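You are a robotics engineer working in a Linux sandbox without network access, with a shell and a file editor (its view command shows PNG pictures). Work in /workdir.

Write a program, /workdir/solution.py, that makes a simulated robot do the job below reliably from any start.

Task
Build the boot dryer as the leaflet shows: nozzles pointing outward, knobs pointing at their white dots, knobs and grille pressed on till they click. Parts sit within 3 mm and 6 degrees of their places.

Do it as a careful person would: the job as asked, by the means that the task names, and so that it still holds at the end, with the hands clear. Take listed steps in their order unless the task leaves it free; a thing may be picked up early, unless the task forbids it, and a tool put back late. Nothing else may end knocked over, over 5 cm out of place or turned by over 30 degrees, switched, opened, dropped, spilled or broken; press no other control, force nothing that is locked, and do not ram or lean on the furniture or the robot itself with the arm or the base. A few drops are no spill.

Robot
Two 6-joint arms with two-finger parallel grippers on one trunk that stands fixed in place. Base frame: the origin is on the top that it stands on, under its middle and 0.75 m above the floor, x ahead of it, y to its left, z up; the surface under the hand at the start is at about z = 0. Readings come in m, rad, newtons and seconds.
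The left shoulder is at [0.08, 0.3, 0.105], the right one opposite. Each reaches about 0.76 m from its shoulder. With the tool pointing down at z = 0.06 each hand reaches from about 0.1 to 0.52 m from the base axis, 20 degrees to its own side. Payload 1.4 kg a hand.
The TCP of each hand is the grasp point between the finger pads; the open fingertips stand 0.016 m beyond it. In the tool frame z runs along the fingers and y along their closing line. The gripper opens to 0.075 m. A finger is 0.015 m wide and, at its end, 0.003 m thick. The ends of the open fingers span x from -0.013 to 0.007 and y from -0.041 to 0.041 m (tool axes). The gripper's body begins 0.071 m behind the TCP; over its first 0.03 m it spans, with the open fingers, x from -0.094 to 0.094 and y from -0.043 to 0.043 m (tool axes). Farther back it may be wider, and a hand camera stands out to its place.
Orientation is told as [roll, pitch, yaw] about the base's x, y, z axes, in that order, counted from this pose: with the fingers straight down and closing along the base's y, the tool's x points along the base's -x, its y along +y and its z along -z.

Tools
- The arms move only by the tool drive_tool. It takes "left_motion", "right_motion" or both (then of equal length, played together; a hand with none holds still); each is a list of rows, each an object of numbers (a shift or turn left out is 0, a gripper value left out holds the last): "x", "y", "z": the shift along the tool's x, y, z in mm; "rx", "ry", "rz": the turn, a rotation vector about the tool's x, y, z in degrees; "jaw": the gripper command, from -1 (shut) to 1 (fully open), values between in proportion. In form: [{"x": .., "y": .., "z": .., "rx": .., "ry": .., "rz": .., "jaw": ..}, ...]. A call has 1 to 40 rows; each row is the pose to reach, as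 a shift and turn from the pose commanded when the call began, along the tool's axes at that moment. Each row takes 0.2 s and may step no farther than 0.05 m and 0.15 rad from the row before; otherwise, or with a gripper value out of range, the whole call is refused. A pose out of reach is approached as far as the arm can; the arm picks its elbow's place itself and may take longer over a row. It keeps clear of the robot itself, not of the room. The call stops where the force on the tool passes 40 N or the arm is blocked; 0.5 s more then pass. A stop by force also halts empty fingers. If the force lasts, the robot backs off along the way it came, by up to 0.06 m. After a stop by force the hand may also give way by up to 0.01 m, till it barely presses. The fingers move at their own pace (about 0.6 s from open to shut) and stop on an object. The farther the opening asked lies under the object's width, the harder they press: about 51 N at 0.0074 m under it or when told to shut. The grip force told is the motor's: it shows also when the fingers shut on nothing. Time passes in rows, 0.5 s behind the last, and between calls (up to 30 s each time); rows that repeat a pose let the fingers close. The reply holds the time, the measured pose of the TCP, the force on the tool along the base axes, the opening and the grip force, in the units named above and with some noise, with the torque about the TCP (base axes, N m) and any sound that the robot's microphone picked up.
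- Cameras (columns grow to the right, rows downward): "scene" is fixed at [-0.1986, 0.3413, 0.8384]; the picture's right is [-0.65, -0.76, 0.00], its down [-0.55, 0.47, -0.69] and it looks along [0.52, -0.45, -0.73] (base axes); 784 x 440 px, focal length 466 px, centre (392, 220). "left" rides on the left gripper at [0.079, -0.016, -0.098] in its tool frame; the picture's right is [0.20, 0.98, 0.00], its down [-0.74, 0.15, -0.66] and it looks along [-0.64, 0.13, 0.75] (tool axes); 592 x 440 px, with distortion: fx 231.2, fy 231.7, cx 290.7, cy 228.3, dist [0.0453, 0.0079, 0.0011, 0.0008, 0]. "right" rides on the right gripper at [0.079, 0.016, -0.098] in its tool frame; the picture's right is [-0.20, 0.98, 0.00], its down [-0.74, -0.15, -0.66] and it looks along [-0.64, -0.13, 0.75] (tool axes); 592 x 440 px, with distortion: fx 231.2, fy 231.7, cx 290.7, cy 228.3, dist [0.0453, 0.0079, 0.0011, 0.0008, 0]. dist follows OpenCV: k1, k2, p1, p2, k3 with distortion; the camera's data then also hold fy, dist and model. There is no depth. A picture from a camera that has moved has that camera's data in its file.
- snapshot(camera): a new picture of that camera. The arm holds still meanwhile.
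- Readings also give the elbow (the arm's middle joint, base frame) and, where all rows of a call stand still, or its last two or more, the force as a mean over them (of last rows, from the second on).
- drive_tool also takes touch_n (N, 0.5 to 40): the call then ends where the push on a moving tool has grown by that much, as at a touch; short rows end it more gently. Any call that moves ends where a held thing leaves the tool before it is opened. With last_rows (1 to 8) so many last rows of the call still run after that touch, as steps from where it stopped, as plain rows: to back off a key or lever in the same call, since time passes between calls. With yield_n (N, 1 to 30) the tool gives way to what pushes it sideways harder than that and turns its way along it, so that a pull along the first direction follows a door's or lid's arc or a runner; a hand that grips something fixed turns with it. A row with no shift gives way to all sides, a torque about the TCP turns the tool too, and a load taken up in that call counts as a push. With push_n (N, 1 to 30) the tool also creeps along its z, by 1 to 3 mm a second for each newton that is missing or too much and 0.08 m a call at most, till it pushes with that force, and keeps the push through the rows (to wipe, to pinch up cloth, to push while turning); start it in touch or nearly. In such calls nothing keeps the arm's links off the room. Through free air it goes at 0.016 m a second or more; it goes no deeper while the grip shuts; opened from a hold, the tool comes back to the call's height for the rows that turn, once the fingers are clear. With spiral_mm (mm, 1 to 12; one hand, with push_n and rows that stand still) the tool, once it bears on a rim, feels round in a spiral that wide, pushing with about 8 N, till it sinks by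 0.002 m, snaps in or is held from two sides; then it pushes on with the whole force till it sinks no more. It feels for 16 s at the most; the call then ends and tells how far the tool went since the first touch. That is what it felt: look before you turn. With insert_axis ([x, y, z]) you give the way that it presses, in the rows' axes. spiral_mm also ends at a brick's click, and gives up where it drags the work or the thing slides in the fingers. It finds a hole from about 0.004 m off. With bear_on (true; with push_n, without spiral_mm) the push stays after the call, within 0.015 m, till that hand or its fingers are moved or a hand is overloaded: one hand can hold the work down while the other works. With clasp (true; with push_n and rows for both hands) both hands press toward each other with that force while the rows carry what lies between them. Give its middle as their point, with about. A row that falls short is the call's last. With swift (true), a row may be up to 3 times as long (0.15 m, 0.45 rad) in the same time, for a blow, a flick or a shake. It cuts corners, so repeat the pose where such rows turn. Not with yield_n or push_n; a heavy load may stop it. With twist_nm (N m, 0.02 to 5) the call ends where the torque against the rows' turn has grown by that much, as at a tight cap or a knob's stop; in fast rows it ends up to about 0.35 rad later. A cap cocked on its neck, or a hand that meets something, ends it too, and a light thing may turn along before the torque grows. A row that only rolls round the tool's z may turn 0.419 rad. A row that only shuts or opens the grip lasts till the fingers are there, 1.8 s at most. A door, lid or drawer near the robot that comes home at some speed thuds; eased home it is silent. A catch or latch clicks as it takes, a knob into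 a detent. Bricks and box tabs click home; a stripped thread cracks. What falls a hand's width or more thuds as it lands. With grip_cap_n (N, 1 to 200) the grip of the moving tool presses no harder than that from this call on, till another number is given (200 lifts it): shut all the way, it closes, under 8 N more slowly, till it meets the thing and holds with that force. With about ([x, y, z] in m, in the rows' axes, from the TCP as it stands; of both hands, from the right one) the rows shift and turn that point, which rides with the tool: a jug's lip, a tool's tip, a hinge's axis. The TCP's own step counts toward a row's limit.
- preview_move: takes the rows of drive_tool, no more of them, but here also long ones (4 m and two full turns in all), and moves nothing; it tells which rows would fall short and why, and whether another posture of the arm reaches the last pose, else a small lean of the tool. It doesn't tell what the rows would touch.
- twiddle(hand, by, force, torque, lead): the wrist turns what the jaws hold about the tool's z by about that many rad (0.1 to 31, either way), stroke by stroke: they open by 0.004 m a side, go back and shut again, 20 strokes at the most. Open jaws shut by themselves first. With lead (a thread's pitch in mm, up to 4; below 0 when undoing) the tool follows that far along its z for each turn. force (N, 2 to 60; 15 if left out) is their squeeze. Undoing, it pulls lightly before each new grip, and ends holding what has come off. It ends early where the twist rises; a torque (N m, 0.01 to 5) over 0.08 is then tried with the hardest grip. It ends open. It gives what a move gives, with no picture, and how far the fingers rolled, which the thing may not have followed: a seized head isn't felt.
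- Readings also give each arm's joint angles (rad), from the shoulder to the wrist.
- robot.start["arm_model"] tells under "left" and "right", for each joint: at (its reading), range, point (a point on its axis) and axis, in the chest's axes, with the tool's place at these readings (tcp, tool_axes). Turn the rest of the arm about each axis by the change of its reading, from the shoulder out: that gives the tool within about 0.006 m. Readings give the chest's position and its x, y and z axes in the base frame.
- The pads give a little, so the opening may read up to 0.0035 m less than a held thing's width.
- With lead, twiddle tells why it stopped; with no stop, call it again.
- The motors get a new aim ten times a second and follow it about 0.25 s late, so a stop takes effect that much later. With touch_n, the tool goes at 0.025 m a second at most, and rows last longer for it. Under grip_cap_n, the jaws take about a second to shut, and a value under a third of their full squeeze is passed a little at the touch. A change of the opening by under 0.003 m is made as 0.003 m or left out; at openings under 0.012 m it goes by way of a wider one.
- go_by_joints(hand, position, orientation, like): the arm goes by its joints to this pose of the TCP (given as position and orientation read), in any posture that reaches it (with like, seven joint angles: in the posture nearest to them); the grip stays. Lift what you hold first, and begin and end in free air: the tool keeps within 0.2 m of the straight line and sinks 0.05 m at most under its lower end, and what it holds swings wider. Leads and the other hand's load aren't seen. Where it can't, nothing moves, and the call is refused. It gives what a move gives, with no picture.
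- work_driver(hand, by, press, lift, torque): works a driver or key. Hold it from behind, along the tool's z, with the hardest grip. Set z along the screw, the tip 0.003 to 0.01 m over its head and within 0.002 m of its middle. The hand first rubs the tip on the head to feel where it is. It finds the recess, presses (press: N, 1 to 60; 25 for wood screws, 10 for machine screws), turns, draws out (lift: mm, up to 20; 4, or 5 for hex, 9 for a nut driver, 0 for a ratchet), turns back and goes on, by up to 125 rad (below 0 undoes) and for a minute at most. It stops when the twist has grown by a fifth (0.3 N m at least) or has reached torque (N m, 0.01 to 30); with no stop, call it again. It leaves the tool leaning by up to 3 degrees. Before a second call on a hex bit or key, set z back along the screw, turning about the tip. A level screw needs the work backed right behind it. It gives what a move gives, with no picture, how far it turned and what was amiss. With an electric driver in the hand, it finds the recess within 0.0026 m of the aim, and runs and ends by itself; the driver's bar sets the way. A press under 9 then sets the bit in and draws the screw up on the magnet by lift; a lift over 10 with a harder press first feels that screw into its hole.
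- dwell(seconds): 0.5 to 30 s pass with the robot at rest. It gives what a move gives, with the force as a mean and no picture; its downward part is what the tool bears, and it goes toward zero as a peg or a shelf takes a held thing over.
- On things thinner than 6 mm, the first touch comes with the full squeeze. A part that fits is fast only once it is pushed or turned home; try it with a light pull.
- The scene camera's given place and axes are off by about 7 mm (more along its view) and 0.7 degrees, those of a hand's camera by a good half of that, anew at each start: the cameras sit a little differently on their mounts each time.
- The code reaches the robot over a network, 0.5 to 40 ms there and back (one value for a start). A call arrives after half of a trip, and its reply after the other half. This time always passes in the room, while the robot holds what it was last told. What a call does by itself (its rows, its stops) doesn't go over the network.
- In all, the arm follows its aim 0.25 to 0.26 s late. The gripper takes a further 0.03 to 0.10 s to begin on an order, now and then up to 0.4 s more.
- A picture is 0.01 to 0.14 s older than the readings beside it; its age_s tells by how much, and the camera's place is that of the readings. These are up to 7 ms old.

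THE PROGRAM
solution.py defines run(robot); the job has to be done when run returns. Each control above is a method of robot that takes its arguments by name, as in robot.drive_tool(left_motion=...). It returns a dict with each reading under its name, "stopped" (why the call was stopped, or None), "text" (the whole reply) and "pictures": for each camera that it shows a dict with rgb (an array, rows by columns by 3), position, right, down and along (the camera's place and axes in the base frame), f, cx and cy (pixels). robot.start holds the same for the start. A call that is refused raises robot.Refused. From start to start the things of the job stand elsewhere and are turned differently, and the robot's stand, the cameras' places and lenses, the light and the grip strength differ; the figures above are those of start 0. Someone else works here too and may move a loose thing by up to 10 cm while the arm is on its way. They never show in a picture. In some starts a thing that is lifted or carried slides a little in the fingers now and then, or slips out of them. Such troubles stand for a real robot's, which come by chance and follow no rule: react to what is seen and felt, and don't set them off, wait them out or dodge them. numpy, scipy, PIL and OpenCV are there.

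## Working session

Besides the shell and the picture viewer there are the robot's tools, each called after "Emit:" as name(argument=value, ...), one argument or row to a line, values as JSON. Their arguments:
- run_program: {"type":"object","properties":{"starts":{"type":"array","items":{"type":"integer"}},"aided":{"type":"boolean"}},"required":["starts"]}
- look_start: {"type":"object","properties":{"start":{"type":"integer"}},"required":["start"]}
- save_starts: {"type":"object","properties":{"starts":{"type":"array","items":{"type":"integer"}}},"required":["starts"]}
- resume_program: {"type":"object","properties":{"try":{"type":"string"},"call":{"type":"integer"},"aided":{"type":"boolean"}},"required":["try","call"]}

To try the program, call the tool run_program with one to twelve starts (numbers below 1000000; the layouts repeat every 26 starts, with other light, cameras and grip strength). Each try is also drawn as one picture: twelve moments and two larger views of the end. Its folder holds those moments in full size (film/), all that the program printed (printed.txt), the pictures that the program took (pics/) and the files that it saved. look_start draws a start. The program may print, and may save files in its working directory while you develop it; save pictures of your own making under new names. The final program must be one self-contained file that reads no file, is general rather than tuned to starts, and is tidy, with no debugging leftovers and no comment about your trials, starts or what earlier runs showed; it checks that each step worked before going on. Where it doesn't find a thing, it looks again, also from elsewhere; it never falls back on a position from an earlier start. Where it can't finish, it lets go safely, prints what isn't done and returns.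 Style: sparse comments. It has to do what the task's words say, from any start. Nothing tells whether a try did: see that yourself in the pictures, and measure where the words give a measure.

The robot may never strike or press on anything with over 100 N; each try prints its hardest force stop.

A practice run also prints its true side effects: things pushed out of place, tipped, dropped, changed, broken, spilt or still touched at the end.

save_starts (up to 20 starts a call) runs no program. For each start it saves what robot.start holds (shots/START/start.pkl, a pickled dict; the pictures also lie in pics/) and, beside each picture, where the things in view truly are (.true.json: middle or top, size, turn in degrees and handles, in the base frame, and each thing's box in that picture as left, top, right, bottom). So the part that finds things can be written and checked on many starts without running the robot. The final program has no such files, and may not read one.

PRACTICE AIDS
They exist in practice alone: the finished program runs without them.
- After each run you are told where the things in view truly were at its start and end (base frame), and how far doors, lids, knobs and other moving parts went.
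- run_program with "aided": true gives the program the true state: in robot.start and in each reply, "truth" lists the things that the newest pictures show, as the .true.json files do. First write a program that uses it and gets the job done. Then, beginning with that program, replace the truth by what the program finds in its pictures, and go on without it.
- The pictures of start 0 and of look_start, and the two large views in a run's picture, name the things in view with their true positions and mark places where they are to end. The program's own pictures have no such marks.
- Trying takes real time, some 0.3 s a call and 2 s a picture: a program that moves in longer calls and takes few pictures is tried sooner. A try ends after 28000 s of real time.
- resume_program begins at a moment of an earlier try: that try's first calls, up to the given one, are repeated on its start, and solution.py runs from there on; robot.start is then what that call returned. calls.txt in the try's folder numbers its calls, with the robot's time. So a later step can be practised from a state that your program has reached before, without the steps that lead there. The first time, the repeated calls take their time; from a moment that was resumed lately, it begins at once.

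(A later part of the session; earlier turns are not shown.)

```bash
cd /workdir; ls; wc -l src/*.py; cat build.py; cat src/00_head.py src/10_shapes.py
```

```text
build.py
d1
dev
pics
runs
shots
solution.py
src
start0
v
   177 src/00_head.py
   284 src/10_shapes.py
   245 src/20_vision.py
   118 src/30_calibration.py
   147 src/40_arm.py
   124 src/50_space.py
   122 src/60_parts.py
   272 src/65_scene.py
   128 src/70_finding.py
   321 src/80_survey.py
   315 src/90_builder.py
  2253 total
import glob,sys
s=''.join(open(f).read() for f in sorted(glob.glob('/workdir/src/*.py')))
open('/workdir/dev/core.py','w').write(s)
if len(sys.argv)>1 and sys.argv[1]=='final': open('/workdir/solution.py','w').write(s)
print(len(s.splitlines()),'lines')
"""Builds the boot dryer from its loose parts.

The hand cameras calibrate the arms on the dryer's base. Each part is then found, gripped, measured
in the fingers, lined up over its place, pushed home and checked by fitting its shape to the pictures.
Lengths are in metres, angles in radians, poses are 4 x 4 matrices in the robot's base frame.
"""
import copy
import itertools
from contextlib import suppress
from dataclasses import dataclass
from functools import cached_property, lru_cache
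from types import SimpleNamespace

import cv2
import numpy as np
from scipy.interpolate import BPoly
from scipy.spatial import ConvexHull
from scipy.spatial.transform import Rotation

MM = 0.001
DEG = np.pi / 180
X, Y, Z = np.eye(3)


class Failed(Exception):
    """Something went wrong that another try may put right."""


class Stuck(Exception):
    """There is nothing left to try."""


# ---------------------------------------------------------------- geometry

def norm(v):
    return np.linalg.norm(v, axis=-1)


def unit(v):
    return v / np.maximum(norm(v), 1e-12)[..., None]


def wrap(angle, period=2 * np.pi):
    return (angle + period / 2) % period - period / 2


def shift(p):
    p = np.asarray(p, float)
    T = np.tile(np.eye(4), p.shape[:-1] + (1, 1))
    T[..., :3, 3] = p
    return T


def turn(axis, angle):
    angle = np.asarray(angle, float)
    T = np.tile(np.eye(4), angle.shape + (1, 1))
    i, j = (axis + 1) % 3, (axis + 2) % 3
    T[..., i, i] = T[..., j, j] = np.cos(angle)
    T[..., j, i] = np.sin(angle)
    T[..., i, j] = -np.sin(angle)
    return T


def standing(x, y, yaw=0.0, z=0.0):
    return shift([x, y, z]) @ turn(2, yaw)


def inv(T):
    out = np.zeros_like(T)
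    out[..., :3, :3] = np.swapaxes(T[..., :3, :3], -1, -2)
    out[..., :3, 3] = -np.einsum('...ji,...j->...i', T[..., :3, :3], T[..., :3, 3])
    out[..., 3, 3] = 1
    return out


def apply(T, points):
    return points @ np.swapaxes(T[..., :3, :3], -1, -2) + T[..., None, :3, 3]


def from_twist(x):
    T = shift(x[:3])
    T[:3, :3] = Rotation.from_rotvec(x[3:]).as_matrix()
    return T


def to_twist(T):
    return np.r_[T[:3, 3], Rotation.from_matrix(T[:3, :3]).as_rotvec()]


def adjoint(T):
    R = T[:3, :3]
    return np.block([[R, np.cross(T[:3, 3], R.T).T], [np.zeros((3, 3)), R]])


def heading(T):
    return np.arctan2(T[..., 1, 0], T[..., 0, 0])


def lean(T):
    return np.arccos(np.clip(T[..., 2, 2], -1, 1))


def circle(n):
    a = (np.arange(n) + 0.5) * 2 * np.pi / n
    return np.c_[np.cos(a), np.sin(a), np.zeros(n)]


def grid(*axes):
    return np.stack(np.meshgrid(*axes, indexing='ij'), -1)


def between(a, b, n):
    return np.linspace(a, b, 2 * n + 1)[1::2]


# ---------------------------------------------------------------- arm kinematics

DOWN = np.diag([-1.0, 1, -1, 1])
SHOULDER = {'left': shift([0.06, 0.3, 0.105]), 'right': shift([0.06, -0.3, 0.105])}
JOINT_AXES = (2, 1, 1, 1, 0, 2)
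LINKS = shift([[0, 0, 0], [0.02, 0, 0], [0, 0, 0.264], [-0.06, 0, 0.245], [0, 0, 0.074], [0, 0, 0]])
FLANGE = shift([0.044, 0, 0.1663])
RANGE = {hand: np.array([[low, -1.53, 0.04, -1.535, -1.535, -2.055], [high, 2.05, 3.05, 1.535, 1.535, 2.055]])
         for hand, low, high in (('left', -3.0, 2.55), ('right', -2.55, 3.0))}
MOUNT = {
    hand: from_twist(np.r_[0.0786, 0.0162 * side, -0.0975, Rotation.from_matrix(
        [[-0.2029 * side, -0.7384, -0.6431], [0.9792, -0.1531 * side, -0.1332 * side],
         [0, -0.6567, 0.7542]]).as_rotvec()])
    for hand, side in (('left', -1), ('right', 1))}


def chain(root, q):
    """Frames of the six joints and of the tool, for one posture or many."""
    frames, T = [], root
    for k, axis in enumerate(JOINT_AXES):
        T = T @ LINKS[k] @ turn(axis, q[..., k])
        frames.append(T)
    return frames + [T @ FLANGE]


def joint_twists(back, frames):
    """Per radian of each joint, the twist of the frame whose inverse is back."""
    return np.array([adjoint(back @ T)[:, 3 + axis] for T, axis in zip(frames, JOINT_AXES)]).T


def solve_joints(root, tool):
    """The elbow-up posture for a tool pose; NaN where it is out of reach."""
    wrist = inv(root) @ tool @ inv(FLANGE)
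    x, y, z = np.moveaxis(wrist[..., :3, 3], -1, 0)
    swing = np.arctan2(y, x)
    M = turn(2, -swing) @ wrist
    tip = np.arcsin(np.clip(-M[..., 1, 2], -1, 1))
    pitch = (np.arctan2(M[..., 0, 2], M[..., 2, 2]) + 0.5) % (2 * np.pi) - 0.5
    roll = heading(inv(turn(1, pitch) @ turn(0, tip)) @ M)
    r = np.hypot(x, y) - 0.02 - 0.074 * np.sin(pitch)
    h = z - 0.074 * np.cos(pitch)
    a, b = 0.264, np.hypot(0.06, 0.245)
    c = (r * r + h * h - a * a - b * b) / (2 * a * b)
    bend = np.arccos(np.where(np.abs(c) < 1, c, np.nan))
    lift = np.arctan2(r, h) - np.arctan2(b * np.sin(bend), a + b * np.cos(bend))
    elbow = bend + np.arctan2(0.06, 0.245)
    return np.stack([swing, lift, elbow, pitch - lift - elbow, tip, roll], -1)


def joint_room(hand, q):
    """Least distance from a joint limit or from a stretched elbow."""
    low, high = RANGE[hand]
    return np.nan_to_num(np.minimum(np.minimum(q - low, high - q).min(-1), (q[..., 2] - 0.5) / 3), nan=-1.0)


def in_range(hand, q, margin):
    return np.clip(q, RANGE[hand][0] + margin, RANGE[hand][1] - margin)


def pointing(position, yaw, tilt):
    """A tool pose whose fingers lean by tilt from straight down toward the heading yaw."""
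    return shift(position) @ turn(2, yaw) @ turn(1, -np.asarray(tilt)) @ DOWN


# ---------------------------------------------------------------- shapes

def slab(low, high, corner=0.0):
    """A block: its pose, its half sizes and the radius of its four upright corners."""
    return shift(np.add(low, high) / 2), np.subtract(high, low) / 2, corner


def post(a, b, radius):
    T = shift(np.add(a, b) / 2)
    T[:3, :3] = Rotation.align_vectors([np.subtract(b, a)], [Z])[0].as_matrix()
    return T, np.array([radius, radius, norm(np.subtract(b, a)) / 2]), radius


def distance(blocks, points, reach=0.08):
    """Signed distance from each point to the nearest block, at most reach."""
    flat = points.reshape(-1, 3).T.astype(np.float32)
    out = np.full(flat.shape[1], reach)
    for T, half, corner in blocks if flat.size else ():
        size = np.abs(T[:3, :3]) @ half + reach
        near = np.flatnonzero((np.abs(flat - T[:3, 3:].astype(np.float32)) < size[:, None]).all(0))
        if len(near):
            x, y, z = np.abs(T[:3, :3].T @ (flat[:, near] - T[:3, 3:])) - (half - [corner, corner, 0])[:, None]
            side = np.hypot(x.clip(0), y.clip(0)) + np.maximum(x, y).clip(None, 0) - corner
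            gap = np.hypot(side.clip(0), z.clip(0)) + np.maximum(side, z).clip(None, 0)
            out[near] = np.minimum(out[near], gap)
    return out.reshape(points.shape[:-1])


class Shape:
    """A thing's edges, its curved outlines, the convex solids that hide things and the blocks that bound it.

    Built in millimetres. A line's sign is +1 where its outer side is the brighter one, -1 where it is
    the darker one and 0 where either may be; it shows only from the side that `face` points to.
    A line with a fillet is a rounded right-angled corner.
    """

    def __init__(self):
        self.lines, self.sweeps, self.solids, self.blocks = [], [], [], []
        self.colour = None

    def line(self, points, tangent, outward, sign=0, face=(0, 0, 0), fillet=0):
        tangent, outward, face = (np.broadcast_to(np.array(v, float), points.shape) for v in (tangent, outward, face))
        sign, fillet = np.full((2, len(points)), [[sign], [fillet * MM]])
        self.lines.append((points * MM, unit(tangent), unit(outward), sign, face, fillet))

    def segment(self, a, b, outward, n, sign=0, face=(0, 0, 0), fillet=0):
        self.line(between(a, b, n), np.subtract(b, a), outward, sign, face, fillet)

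    def rim(self, r, z, up, n, fillet):
        """The rounded upper (up is +1) or lower (-1) end of an upright rod."""
        u = circle(n)
        self.line(u * r + z * Z, np.cross(Z, u), u + up * Z, fillet=fillet)

    def ring(self, r, z, n, sign=0, side=0, at=(0, 0)):
        """A circle on a top face (side 0), or only its near (+1) or far (-1) half."""
        u = circle(n)
        self.line(u * r + [*at, z], np.cross(Z, u), u, sign, side * u if side else Z)

    def sweep(self, centres, axes, radii, slopes):
        self.sweeps.append((centres * MM, axes, radii * MM, slopes))

    def solid(self, corners):
        corners = np.asarray(corners, float) * MM
        self.solids.append((corners, np.unique(ConvexHull(corners).equations.round(7), axis=0)))

    def rod(self, r, z0, z1, n, at=(0, 0), r1=None):
        r1 = r1 or r
        self.sweep(between([*at, z0], [*at, z1], n), np.tile(Z, (n, 1)), between(r, r1, n),
                   np.full(n, (r1 - r) / (z1 - z0)))
        self.solid(np.r_[circle(16) * r + [*at, z0], circle(16) * r1 + [*at, z1]])
        self.blocks.append(post(np.array([*at, z0]) * MM, np.array([*at, z1]) * MM, r * MM))

    def can(self, r, height, top, foot, n, m, r1=None):
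        """A rod from the ground up, with fillets at its top and its foot."""
        self.rod(r, 0, height, n, r1=r1)
        self.rim(r1 or r, height, 1, m, top)
        self.rim(r, 0, -1, m, foot)

    def box(self, hx, hy, z0, z1, top, foot, side, n):
        for k, (j, z, fillet) in itertools.product((1, -1), ((1, z1, top), (-1, z0, foot))):
            self.segment((2 - hx, k * hy, z), (hx - 2, k * hy, z), (0, k, j), n, fillet=fillet)
            self.segment((k * hx, 2 - hy, z), (k * hx, hy - 2, z), (k, 0, j), n // 3, fillet=fillet)
            self.segment((k * hx, j * hy, z0 + 2), (k * hx, j * hy, z1 - 2), (k, j, 0), n, fillet=side)
        self.solid(list(itertools.product((hx, -hx), (hy, -hy), (z0, z1))))
        self.blocks.append(slab(np.array([-hx, -hy, z0]) * MM, np.array([hx, hy, z1]) * MM))

    def finish(self):
        self.lines = [np.concatenate(column) for column in zip(*self.lines)]
        self.sweeps = [np.concatenate(column) for column in zip(*self.sweeps)]
        self.corners = np.concatenate([corners for corners, _ in self.solids])
        self.middle = (self.corners.min(0) + self.corners.max(0)) / 2
        return self

    def blocks_at(self, pose):
        return [(pose @ T, half, corner) for T, half, corner in self.blocks]

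    def probes(self, scale=1.0, grow=0.0):
        """Points all over the shape's blocks, shrunk or grown."""
        ring = np.r_[circle(8), [0 * Z]]
        return np.concatenate([apply(T, ((ring if corner else np.sign(ring)) + k * Z) * (half * scale + grow))
                               for T, half, corner in self.blocks
                               for k in np.linspace(-1, 1, 2 + int(half[2] / 0.015))])

    def edges(self, eye):
        """Edge points as seen from eye, their normals across the line of sight, signs and visibility."""
        points, tangent, outward, sign, face, fillet = self.lines
        ray = unit(points - eye)
        normal = np.cross(ray, tangent)
        shown = ((face * ray).sum(1) <= 0) & (norm(normal) > 0.12)
        normal = unit(normal) * np.where((normal * outward).sum(1) < 0, -1, 1)[:, None]
        points = points + fillet[:, None] * (normal - np.sqrt(2) * outward)
        shown &= (fillet == 0) | ((normal * outward).sum(1) > np.sqrt(0.5))
        if self.sweeps:
            centres, axes, radii, slopes = self.sweeps
            along = ((eye - centres) * axes).sum(1)
            across = eye - centres - along[:, None] * axes
            c = ((radii + slopes * along) / np.maximum(norm(across), 1e-6)).clip(-1, 1)[:, None]
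            for k in (1, -1):
                u = c * unit(across) + k * np.sqrt(1 - c * c) * np.cross(axes, unit(across))
                points = np.r_[points, centres + radii[:, None] * u]
                normal = np.r_[normal, unit(u - slopes[:, None] * axes)]
                shown = np.r_[shown, np.abs(c[:, 0]) < 0.97]
                sign = np.r_[sign, 0 * radii]
        return points, normal, sign, shown

    def hides(self, eye, points, grow=-0.7 * MM):
        hidden = np.zeros(len(points), bool)
        for _, planes in self.solids:
            rate = (points - eye) @ planes[:, :3].T
            t = -(planes[:, :3] @ eye + planes[:, 3] - grow) / np.where(np.abs(rate) < 1e-12, 1e-12, rate)
            hidden |= np.where(rate < 0, t, 0).max(1) < np.where(rate < 0, 1, t).min(1).clip(None, 1)
        return hidden


DECK, SPIGOT_TOP = 49.8, 84
SPIGOTS = [(68.2, 85.2), (68.2, -85.2), (-68, 85.2), (-68, -85.2)]
WELL_X, SLOT_X, HEAT_X, TIMER_X = 30.1, 97, -37.7, -91.9


def dryer_shape(r=15.3, vent=11.65, bar=1.2, well=24.25, lip=55.85, wall=26.9, sx=7.45, sy=20.8, edge=1.05):
    s = Shape()
    hx, hy, corner = 120, 135, 22.3
    for z, inset, side in ((DECK - 0.4, 0.4, -1), (DECK - edge, 0.2, 1), (4.1, 0, 1)):
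        for k, u in enumerate(np.split(circle(24), 4)):
            centre = [(hx - corner) * (1, -1, -1, 1)[k], (hy - corner) * (1, 1, -1, -1)[k], z]
            s.line(u * (corner - inset) + centre, np.cross(Z, u), u, 0, side * u)
        for k in (1, -1):
            x, y = k * (hx - inset), k * (hy - inset)
            s.segment((x, corner - hy, z), (x, hy - corner, z), k * X, 30, 0, side * k * X)
            s.segment((corner - hx, y, z), (hx - corner, y, z), k * Y, 26, 0, side * k * Y)
    rim = circle(16) * corner + np.sign(circle(16)) * [hx - corner, hy - corner, 0]
    s.solid(np.r_[rim + 4.1 * Z, rim + (DECK - 0.4) * Z])
    s.blocks.append(slab(np.array([-hx, -hy, 0]) * MM, np.array([hx, hy, DECK]) * MM, corner * MM))
    s.blocks.append(post(WELL_X * MM * X, np.array([WELL_X, 0, 56]) * MM, 27 * MM))
    for x, y in SPIGOTS:
        s.rod(r, DECK, SPIGOT_TOP - 1.5, 8, (x, y))
        s.ring(r, DECK, 24, side=1, at=(x, y))
        s.ring(vent, SPIGOT_TOP, 24, 1, at=(x, y))
        for a, b in itertools.product((X, -X), (Y, -Y)):
            for out, run in ((a, b), (b, a)):
                start = np.array([x, y, SPIGOT_TOP]) + bar * out
                s.segment(start + 3 * run, start + 10 * run, out, 2, -1, Z)
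    s.ring(well, lip, 48, 1, at=(WELL_X, 0))
    s.ring(wall, DECK, 40, side=1, at=(WELL_X, 0))
    for k in (1, -1):
        s.segment((SLOT_X + k * sx, -18, DECK), (SLOT_X + k * sx, 18, DECK), k * X, 10, 1, Z)
        s.segment((SLOT_X - 5, k * sy, DECK), (SLOT_X + 5, k * sy, DECK), k * Y, 4, 1, Z)
    for x in (HEAT_X, TIMER_X):
        s.ring(3.04, DECK, 16, -1, at=(x, 23))
        s.ring(2.6, 57, 8, -1, at=(x, 0))
    return s.finish()


def tube_shape(height, r, step, length=19.85, spigot=15.45, ledge=1.1, foot=0.1, top=3.7, vent=11.55):
    s = Shape()
    shoulder = height - length
    s.can(r, shoulder, ledge, foot, int(height // 6), 40)
    s.ring(step, shoulder, 40, side=1)
    s.rod(spigot, shoulder, height - 1.5, 5)
    s.rim(spigot, height, 1, 32, top)
    s.ring(vent, height, 24, 1)
    return s.finish()


def cup_shape(wall=12.9, top=0.1, foot=1.4, inner=27.7, hub=20.16, hole=15.8):
    s = Shape()
    s.can(30, wall, top, foot, 4, 56)
    s.ring(inner, wall, 48, 1)
    s.ring(hub, 14, 40, -1)
    s.ring(hole, 14, 40, 1)
    s.solid(np.r_[circle(16) * hub, circle(16) * hub + 14 * Z])
    return s.finish()


def grille_shape(r=29.87, height=21.6, top=2.5, foot=0.4, first=24.15, pitch=5.51, width=2.54):
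    s = Shape()
    s.can(r, height, top, foot, 6, 56)
    for k in range(3):
        s.ring(first - k * pitch, height, 24, 1)
        s.ring(first - k * pitch - width, height, 24, -1)
    return s.finish()


def filter_shape(r=23.9, disc=12.4, top=0.5, foot=2.8, green=20.8, level=12.2, hx=16, hy=3, fin=1):
    s = Shape()
    s.can(r, disc, top, foot, 3, 48)
    s.ring(green, level, 40, 1)
    s.box(hx, hy, level, 28, fin, 0.1, fin, 6)
    return s.finish()


def cedar_shape(hx=20, hy=6.85, height=45, top=2.7, foot=1, side=0.1):
    s = Shape()
    s.box(hx, hy, 0, height, top, foot, side, 15)
    return s.finish()


def knob_shape(r, r1, end, top=2.6, foot=0.2, height=18.5, start=1.6, half=1.75, level=18.2):
    s = Shape()
    s.can(r, height, top, foot, 6, 32, r1)
    for k in (1, -1):
        s.segment((start + 1, k * half, level), (end - 1, k * half, level), k * Y, 8, -1, Z)
    s.segment((start, -0.5, level), (start, 0.5, level), -X, 1, -1, Z)
    return s.finish()


def nozzle_shape(spine, mouth, radii=(18.45, 17.2, 20.05, 11.27), collar=32, foot=0.3, r=18.72):
    """A collar and a spout that follows a cubic Bezier curve; spine holds x and z of its last three points."""
    s = Shape()
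    s.rod(r, 0, collar, 8)
    s.rim(r, 0, -1, 40, foot)
    curve = BPoly(np.c_[np.insert([(0, collar), *spine], 1, 0, 1), radii][:, None], [0, 1])

    def stations(t):
        value, speed = curve(t), curve(t, 1)
        return value[:, :3], unit(speed[:, :3]), value[:, 3], speed[:, 3] / norm(speed[:, :3])

    s.sweep(*stations(between(0, 1, 18)))
    centres, axes, radii, _ = stations(np.linspace(0, 1, 5))
    spokes = [circle(24) @ [np.cross(Y, axis), Y, axis] for axis in axes]
    rings = [centre + r * u for centre, r, u in zip(centres, radii, spokes)]
    for k in range(4):
        s.solid(np.r_[rings[k], rings[k + 1]])
        s.blocks.append(post(centres[k] * MM, centres[k + 1] * MM, radii[k:k + 2].mean() * MM))
    out, tangent = spokes[-1], np.cross(axes[-1], spokes[-1])
    s.line(rings[-1], tangent, out + axes[-1], fillet=0.1)
    if mouth:
        s.line(centres[-1] + mouth * out, tangent, out, 1, axes[-1])
    return s.finish()


def leaflet_shape(half=206, length=295, tip=28 * DEG):
    s = Shape()
    top = length * np.array([np.sin(tip), 0, np.cos(tip)])
    s.segment(-half * Y, half * Y, -top, 40)
    s.segment(top - half * Y, top + half * Y, top, 20)
    for k in (1, -1):
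        s.segment(k * half * Y, top + k * half * Y, k * Y, 25)
    s.solid([a + k * half * Y for a in (0 * top, top, top * [1, 0, 0]) for k in (1, -1)])
    T, size, corner = slab(np.array([0, -half, 0]) * MM, np.array([20, half, length]) * MM)
    s.blocks.append((turn(1, tip) @ T, size, corner))
    return s.finish()


def finger_shape(side):
    """One finger in the tool frame with the jaws shut; side is the sign of its y."""
    s = Shape()
    tip = [(6, 0, 16), (2, 0, 16), (6, 3, 16), (2, 3, 16)]
    knee = [(6, 0, 3), (-10, 0, 6), (6, 5, 3), (-10, 5, 6)]
    root = [(10, 3, -60), (-68, 3, -48), (10, 24, -58), (-68, 24, -48)]
    plate = [(10, 3, -70), (-68, 3, -70), (10, 24, -70), (-68, 24, -70)]
    for lower, upper in ((tip, knee), (knee, root), (root, plate)):
        s.solid(np.array(lower + upper) * [1, side, 1])
    s.segment((6, 0, 0), (6, 0, 1), X, 1)
    return s.finish()


DRYER = dryer_shape()
LEAFLET = leaflet_shape()
FINGERS = {side: finger_shape(side) for side in (1, -1)}
PALM = Shape()
PALM.solid(list(itertools.product((13, -94), (55, -55), (-69, -110))))
```

```bash
cd /workdir; cat src/20_vision.py src/30_calibration.py
```

```text
# ---------------------------------------------------------------- pictures

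# Log ratios of red and of blue to green, and log green, all relative to the table's wood; then their spreads.
COLOURS = {'wood': [(0, 0, -0.1), (0.035, 0.045, 0.35)],
           'black': [(-0.15, 0.27, -0.95), (0.06, 0.07, 0.35)],
           'white': [(-0.17, 0.27, 0.15), (0.045, 0.05, 0.3)],
           'blue': [(-0.5, 0.68, -0.75), (0.17, 0.13, 0.4)],
           'green': [(-0.62, -0.05, -0.3), (0.16, 0.1, 0.3)],
           'orange': [(0.54, -0.46, -0.47), (0.08, 0.22, 0.35)],
           'brown': [(0.25, -0.06, -0.54), (0.05, 0.045, 0.3)],
           'red': [(0.8, 0.19, -0.85), (0.2, 0.08, 0.4)]}
GREYS, WARM = ('black', 'white', 'green'), ('orange', 'brown', 'red')
LABEL = {name: k for k, name in enumerate([*COLOURS, 'other', 'unseen'])}


class View:
    """A picture with its lens: `image` has heightened colours, `free` marks usable pixels, `pose` is calibrated."""

    def __init__(self, camera, picture):
        self.camera = camera
        self.rgb = picture['rgb']
        plain = self.smooth()
        self.image = 2.5 * plain - 1.5 * plain.mean(2, keepdims=True)
        self.focal = np.array([picture['f'], picture.get('fy', picture['f'])])
        self.centre = np.array([picture['cx'], picture['cy']]) - 0.5
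        self.dist = np.array(picture.get('dist', np.zeros(5)), float)
        self.read = shift(picture['position'])
        axes = np.array([picture['right'], picture['down'], picture['along']]).T
        self.read[:3, :3] = Rotation.from_matrix(axes).as_matrix()
        self.pose, self.q, self.way = self.read, None, None
        self.free, self.masks = np.ones(self.rgb.shape[:2], np.uint8), {}

    def smooth(self):
        return cv2.GaussianBlur(self.rgb.astype(np.float32), (0, 0), 0.7)

    @cached_property
    def labels(self):
        """The colour that each pixel has."""
        red, green, blue = np.moveaxis(np.log(self.smooth() + 6), 2, 0)
        tone = np.array([red - green, blue - green, green])
        wood = (np.abs(tone[0] - 0.25) < 0.15) & (np.abs(tone[1] + 0.45) < 0.25)
        tone -= np.median(tone[:, wood], 1)[:, None, None] if wood.any() else 0
        cost = [sum(((layer - m) / s) ** 2 + 2 * np.log(s) for layer, m, s in zip(tone, mean, spread))
                for mean, spread in COLOURS.values()]
        labels = np.argmin(cost + [np.zeros_like(red)], 0).astype(np.uint8)
        return np.where(self.free, labels, LABEL['unseen']).astype(np.uint8)

    def may_be(self, colour):
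        """For each pixel, whether a thing of this colour could look like that."""
        if colour not in self.masks:
            family = GREYS if colour in GREYS else WARM if colour in WARM else (colour,)
            unlike = np.isin(self.labels, [LABEL[other] for other in COLOURS if other not in family])
            self.masks[colour] = (~unlike).astype(np.uint8) * 255
        return self.masks[colour]

    def lookup(self, image, points, outside):
        """The values of an image at points in the room."""
        seen = apply(inv(self.pose), points)
        u, v = np.moveaxis(np.rint(self.pixels(seen)).astype(int), -1, 0)
        h, w = image.shape
        inside = (seen[..., 2] > 0.02) & (u >= 0) & (u < w) & (v >= 0) & (v < h)
        return np.where(inside, image[v.clip(0, h - 1), u.clip(0, w - 1)], outside)

    def pixels(self, points):
        depth = np.maximum(points[..., 2], 1e-3)
        x, y = (points[..., 0] / depth).clip(-3, 3), (points[..., 1] / depth).clip(-3, 3)
        k1, k2, p1, p2, k3 = self.dist
        r2 = x * x + y * y
        k = 1 + r2 * (k1 + r2 * (k2 + r2 * k3))
        return np.stack([x * k + 2 * p1 * x * y + p2 * (r2 + 2 * x * x),
                         y * k + p1 * (r2 + 2 * y * y) + 2 * p2 * x * y], -1) * self.focal + self.centre

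    def usable(self, uv):
        h, w = self.free.shape
        u, v = np.moveaxis(np.rint(uv).astype(int), -1, 0)
        return (u > 2) & (u < w - 3) & (v > 3) & (v < h - 3) & (self.free[v.clip(0, h - 1), u.clip(0, w - 1)] > 0)

    def on_screen(self, points, normals):
        """Pixels of edge points, their normals in the picture, and pixels per metre along these."""
        uv = self.pixels(points)
        tangent = unit(self.pixels(points + 1e-4 * np.cross(normals, unit(points))) - uv)
        across = np.c_[tangent[:, 1], -tangent[:, 0]]
        scale = ((self.pixels(points + 1e-4 * normals) - uv) * across).sum(1) / 1e-4
        return uv, across * np.sign(scale)[:, None], np.abs(scale)

    def blot(self, centres, radii):
        """Marks what these balls cover as unusable."""
        seen = apply(inv(self.pose), centres)
        for (u, v), depth, r in zip(self.pixels(seen), seen[:, 2], radii):
            if depth > 0.12:
                cv2.circle(self.free, (round(u), round(v)), round((r + 0.006) * self.focal[0] / depth), 0, -1)

    def paint(self, canvas, shape, T, value):
        """Fills the outline of a shape at pose T in the camera's frame."""
        for corners, _ in shape.solids:
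            points = apply(T, corners)
            if points[:, 2].min() > 0.005:
                hull = cv2.convexHull(np.rint(self.pixels(points) * 8).astype(np.int32))
                cv2.fillConvexPoly(canvas, hull, value, shift=3)


def sample(image, uv):
    uv = uv.astype(np.float32)
    return cv2.remap(image, uv[..., 0], uv[..., 1], cv2.INTER_LINEAR, borderMode=cv2.BORDER_REPLICATE)


def find_steps(view, uv, across, sign, reach, colour):
    """Offset and weight of the likeliest step along each short line; outlines have the colour on their inside."""
    if not len(uv):
        return np.zeros(0), np.zeros(0)
    k = np.arange(-reach - 1.5, reach + 1.6, 0.5)
    line = uv[:, None] + k[:, None] * across[:, None]
    beside = np.c_[-across[:, 1], across[:, 0]][:, None]
    profile = sum(sample(view.image, line + j * beside) for j in (-1, 0, 1)) / 3
    step, k = profile[:, 4:] - profile[:, :-4], k[2:-2]
    size = np.where(sign[:, None] == 0, np.sqrt((step ** 2).mean(2)), np.maximum(step.mean(2) * sign[:, None], 0))
    mid = size[:, 1:-1]
    peak = 1.0 * ((mid >= size[:, :-2]) & (mid > size[:, 2:]))
    if colour:
        inside = sample(view.may_be(colour), line[:, 3:-3] - 2.2 * across[:, None]) / 255
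        peak *= np.where(sign[:, None] == 0, 0.2 + 0.8 * inside, 1)
    each, best = np.arange(len(uv)), (peak * mid / (mid + 12) * np.exp(-0.5 * (k[1:-1] / reach) ** 2)).argmax(1)
    a, b, c = (size[each, best + j] for j in range(3))
    offset = k[best + 1] + 0.25 * (a - c) / np.minimum(a - 2 * b + c, -1e-6)
    return offset, peak[each, best] * (b > 3) * b ** 2 / (b ** 2 + 100)


def visible_edges(view, shape, T, blockers=()):
    eye = inv(T)[:3, 3]
    points, normals, sign, shown = shape.edges(eye)
    seen = apply(T, points)
    keep = np.flatnonzero(shown & (seen[:, 2] > 0.03) & view.usable(view.pixels(seen)))
    keep = keep[~shape.hides(eye, points[keep])]
    for other, pose in blockers:
        back = inv(pose)
        keep = keep[~other.hides(back[:3, 3], apply(back, seen[keep]), 1 * MM)]
    return seen[keep], normals[keep] @ T[:3, :3].T, sign[keep], keep


class Edges:
    """A shape's edges at pose T in the camera's frame, matched to the picture within reach pixels.

    A small twist x of the shape in the camera's frame should make `rows @ x` equal `offset`.
    """

    def __init__(self, view, shape, T, reach, blockers=()):
        points, normals, sign, self.index = visible_edges(view, shape, T, blockers)
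        self.uv, across, scale = view.on_screen(points, normals)
        self.offset, self.weight = find_steps(view, self.uv, across, sign, reach, shape.colour)
        self.rows = np.c_[normals, np.cross(points, normals)] * scale[:, None]
        self.hits = (self.weight * np.exp(-0.5 * (self.offset / 0.8) ** 2)).sum()


@dataclass
class Fit:
    pose: np.ndarray
    information: np.ndarray
    hits: float
    count: int
    surprise: float

    @property
    def share(self):
        return self.hits / (self.count + 5)

    @property
    def score(self):
        return self.hits - 0.35 * self.count - self.surprise


def fit(shape, pose, spread, sights, reaches=(6, 4, 3, 2, 2), start=np.zeros(6)):
    """Refines a pose on the edges in one or more pictures, beginning a twist away from it.

    spread is the covariance of a twist in the shape's own frame. Each sight is a view, the transform from
    the pose's frame to its camera, and the (shape, pose in that camera) pairs that may be in the way.
    """
    prior, total, pose = np.linalg.inv(spread), start, pose @ from_twist(start)
    for reach in reaches:
        found = [Edges(view, shape, T @ pose, reach, blockers) for view, T, blockers in sights]
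        rows = np.concatenate([e.rows @ adjoint(T @ pose) for e, (_, T, _) in zip(found, sights)])
        offset = np.concatenate([e.offset for e in found])
        weight = np.concatenate([e.weight for e in found])
        x = np.zeros(6)
        for scale in reach / np.array([1.5, 2.5, 3.5, 4]):
            w = weight / (1 + ((offset - rows @ x) / scale) ** 2) ** 2 / max(scale, 1) ** 2
            information = rows.T @ (rows * w[:, None])
            x = np.linalg.solve(information + prior, rows.T @ (w * offset) - prior @ total)
        pose, total = pose @ from_twist(x), total + x
    found = [Edges(view, shape, T @ pose, 2, blockers) for view, T, blockers in sights]
    hits, count = sum(e.hits for e in found), sum(len(e.offset) for e in found)
    return Fit(pose, information, hits, count, total @ prior @ total)


@lru_cache(1)
def edge_maps(view):
    """How well each pixel matches an edge of each of 16 directions: signed ones first, then either sign."""
    smooth = cv2.GaussianBlur(np.log(np.maximum(view.image.mean(2), 0) + 20), (0, 0), 1.2)
    gx, gy = cv2.Sobel(smooth, cv2.CV_32F, 1, 0) / 8, cv2.Sobel(smooth, cv2.CV_32F, 0, 1) / 8
    size = np.hypot(gx, gy) + 1e-6
    gain = size / (size + 0.02) * (view.free > 0)
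    maps = []
    for dx, dy, _ in turn(2, np.arange(16) * np.pi / 8)[:, :3, 0].tolist():
        match = np.maximum((gx * dx + gy * dy) / size, 0) ** 2
        maps.append(cv2.GaussianBlur(cv2.dilate(match * match * match * gain, np.ones((3, 3))), (0, 0), 1.5))
    maps = np.pad((255 * np.array(maps)).astype(np.uint8), ((0, 0), (1, 1), (1, 1)))
    return np.r_[maps, np.maximum(maps, np.roll(maps, 8, 0))]


def best_guesses(view, shape, T, twists, count, blockers=()):
    """Of many small twists of a shape at pose T in the camera's frame, those that fit best and differ."""
    points, normals, sign, _ = visible_edges(view, shape, T, blockers)
    if len(points) < 8:
        return twists[:1]
    some = slice(None, None, 1 + len(points) // 200)
    points, normals, sign = points[some], normals[some], sign[some]
    across = view.on_screen(points, normals)[1]
    layer = np.rint(np.arctan2(across[:, 1], across[:, 0]) * 8 / np.pi + 8 * (sign < 0)).astype(int) % 16
    moves = shift(twists[:, :3])
    moves[:, :3, :3] = Rotation.from_rotvec(twists[:, 3:]).as_matrix()
    uv = view.pixels(apply(T @ moves @ inv(T), points))
    u, v = np.moveaxis(np.rint(uv).astype(int) + 1, -1, 0)
    maps = edge_maps(view)
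    score = maps[layer + 16 * (sign == 0), v.clip(0, maps.shape[1] - 1), u.clip(0, maps.shape[2] - 1)].mean(1)
    chosen = []
    for _ in range(count):
        chosen.append(score.argmax())
        score[norm(uv[:, ::8] - uv[chosen[-1], ::8]).mean(1) < 5] = -1
    return twists[chosen]


def search_fit(shape, view, T, spread, rng, blockers=()):
    """Fits a shape near pose T in the camera's frame, from several starts where that pose is unsure."""
    starts, reaches = [np.zeros(6)], [(5, 3, 2, 2)]
    if np.sqrt(spread.diagonal()[:3].max()) * view.focal[0] / norm(T[:3, 3]) > 2:
        twists = rng.multivariate_normal(np.zeros(6), 1.5 * spread, 4000)
        starts += list(best_guesses(view, shape, T, twists, 5, blockers))
        reaches = [(8, 6, 4, 3, 2, 2), (4, 3, 2, 2)]
    return max((fit(shape, T, 4 * spread, [(view, np.eye(4), blockers)], reach, start)
                for start in starts for reach in reaches), key=lambda found: found.score)


def spread_of(position, tilt, yaw):
    return np.diag(np.r_[np.broadcast_to(position, 3), tilt, tilt, yaw] ** 2)


# ---------------------------------------------------------------- calibration

class Calibration:
    """The dryer's place and all that the readings get wrong, estimated from pictures of the dryer.

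    The state holds the dryer's x, y and yaw, the scene camera's error and, for each arm, the error of its
    foot, its joint offsets, the error of its camera's mount, its joints' sag and their backlash.
    """

    ARM = np.r_[[0.025] * 3, [0.01] * 3, [0.04] * 6, [0.004] * 3, [0.006] * 3,
                0, 0.002, 0.003, 0.01, 0.015, 0, [0.002] * 6] + 1e-6
    START = {'scene': 3, 'left': 9, 'right': 39}
    JITTER = spread_of(0.3 * MM, 0.0015, 0.0015)

    def __init__(self):
        self.x = np.r_[0.3, np.zeros(68)]
        self.cov = np.diag(np.r_[0.1, 0.2, 0.3, [0.007] * 3, [0.01] * 3, self.ARM, self.ARM] ** 2)
        for hand, root in SHOULDER.items():
            self.trust(hand, solve_joints(root, pointing(root[:3, 3] + [0.35, 0, 0.02], 0, 0)), 0.003)
        self.prior = self.x.copy(), self.cov.copy()
        self.samples = []

    def trust(self, hand, q, error):
        """Takes the fingertips' read position at a posture to be right within an error."""
        *frames, tool = chain(SHOULDER[hand], q)
        back, J = inv(tool), np.zeros((3, len(self.x)))
        J[:, self.START[hand]:][:, :12] = np.c_[adjoint(back @ SHOULDER[hand]), joint_twists(back, frames)][:3]
        self.cov -= self.cov @ J.T @ np.linalg.solve(J @ self.cov @ J.T + error ** 2 * np.eye(3), J @ self.cov)

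    @property
    def dryer(self):
        return standing(*self.x[:3])

    def terms(self, hand):
        return self.x[self.START[hand]:][:30].reshape(5, 6)

    def root(self, hand):
        return SHOULDER[hand] @ from_twist(self.terms(hand)[0])

    def mount(self, hand):
        return from_twist(self.terms(hand)[2]) @ MOUNT[hand]

    @staticmethod
    def load(q):
        """Roughly the torque that the arm's weight puts on each joint."""
        upper, fore = q[..., 1], q[..., 1] + q[..., 2]
        hand = fore + q[..., 3]
        wrist = 0.8 * np.sin(hand) + 1.6 * np.sin(hand) * np.cos(q[..., 4])
        elbow = wrist + 5 * np.sin(fore - 0.24)
        none = np.zeros_like(upper)
        return np.stack([none, elbow + 8.4 * np.sin(upper), elbow, wrist, -1.6 * np.cos(hand) * np.sin(q[..., 4]),
                         none], -1)

    def frames(self, hand, q, way=0):
        _, offset, _, sag, lash = self.terms(hand)
        return chain(self.root(hand), q + offset + sag * self.load(q) + lash * way)

    def tool(self, hand, q, way=0):
        return self.frames(hand, q, way)[-1]

    def joints(self, hand, tool):
        """The readings at which the tool truly has this pose."""
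        _, offset, _, sag, _ = self.terms(hand)
        q = solve_joints(self.root(hand), tool) - offset
        return q - sag * self.load(q)

    def camera(self, view):
        """The camera's pose, and the twists of the world in it per unit of each state."""
        J = np.zeros((6, len(self.x)))
        k = self.START[view.camera]
        if view.camera == 'scene':
            J[:, k:k + 6] = -np.eye(6)
            return view.read @ from_twist(self.x[k:k + 6]), J
        frames = self.frames(view.camera, view.q, view.way)
        pose = frames[-1] @ self.mount(view.camera)
        back = inv(pose)
        axes = joint_twists(back, frames)
        J[:, k:k + 30] = -np.hstack([adjoint(back @ self.root(view.camera)), axes, adjoint(back @ frames[-1]),
                                     axes * self.load(view.q), axes * view.way])
        return pose, J

    def expect(self, view, pose, on_dryer=False):
        """A thing's pose in the camera, the derivative of its twist by the state, and the arm's jitter."""
        camera, J = self.camera(view)
        T = inv(camera) @ pose
        J = adjoint(inv(T)) @ J
        if on_dryer:
            J[:, :3] = adjoint(inv(pose) @ shift(self.dryer[:3, 3]))[:, [0, 1, 5]]
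        A = adjoint(inv(T) @ shift(0.12 * Z))
        return T, J, A @ self.JITTER @ A.T

    def doubt(self, hand, q):
        """How unsure the dryer's pose would be in a picture from this posture."""
        _, J, jitter = self.expect(SimpleNamespace(camera=hand, q=q, way=0), self.dryer, True)
        return np.linalg.slogdet(J @ self.cov @ J.T + jitter)[1]

    def add(self, view, measured, information):
        """Takes in the dryer's pose as fitted in a camera's frame."""
        camera = SimpleNamespace(camera=view.camera, read=view.read, q=view.q, way=view.way)
        self.samples.append((camera, measured, information))
        mean, cov = self.prior
        for _ in range(2):
            A = np.linalg.inv(cov)
            b = A @ (mean - self.x)
            for view, measured, information in self.samples:
                T, J, jitter = self.expect(view, self.dryer, True)
                W = information @ np.linalg.inv(np.eye(6) + jitter @ information)
                A, b = A + J.T @ W @ J, b + J.T @ W @ to_twist(inv(T) @ measured)
            self.cov = np.linalg.inv(A)
            self.x = self.x + self.cov @ b

    def loosen(self, distance):
        """Allows for the dryer having slid by about this much."""
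        self.cov = self.cov.copy()
        self.cov[:3, :3] += np.diag([1, 1, 25]) * distance ** 2
        self.prior, self.samples = (self.x.copy(), self.cov.copy()), []
```

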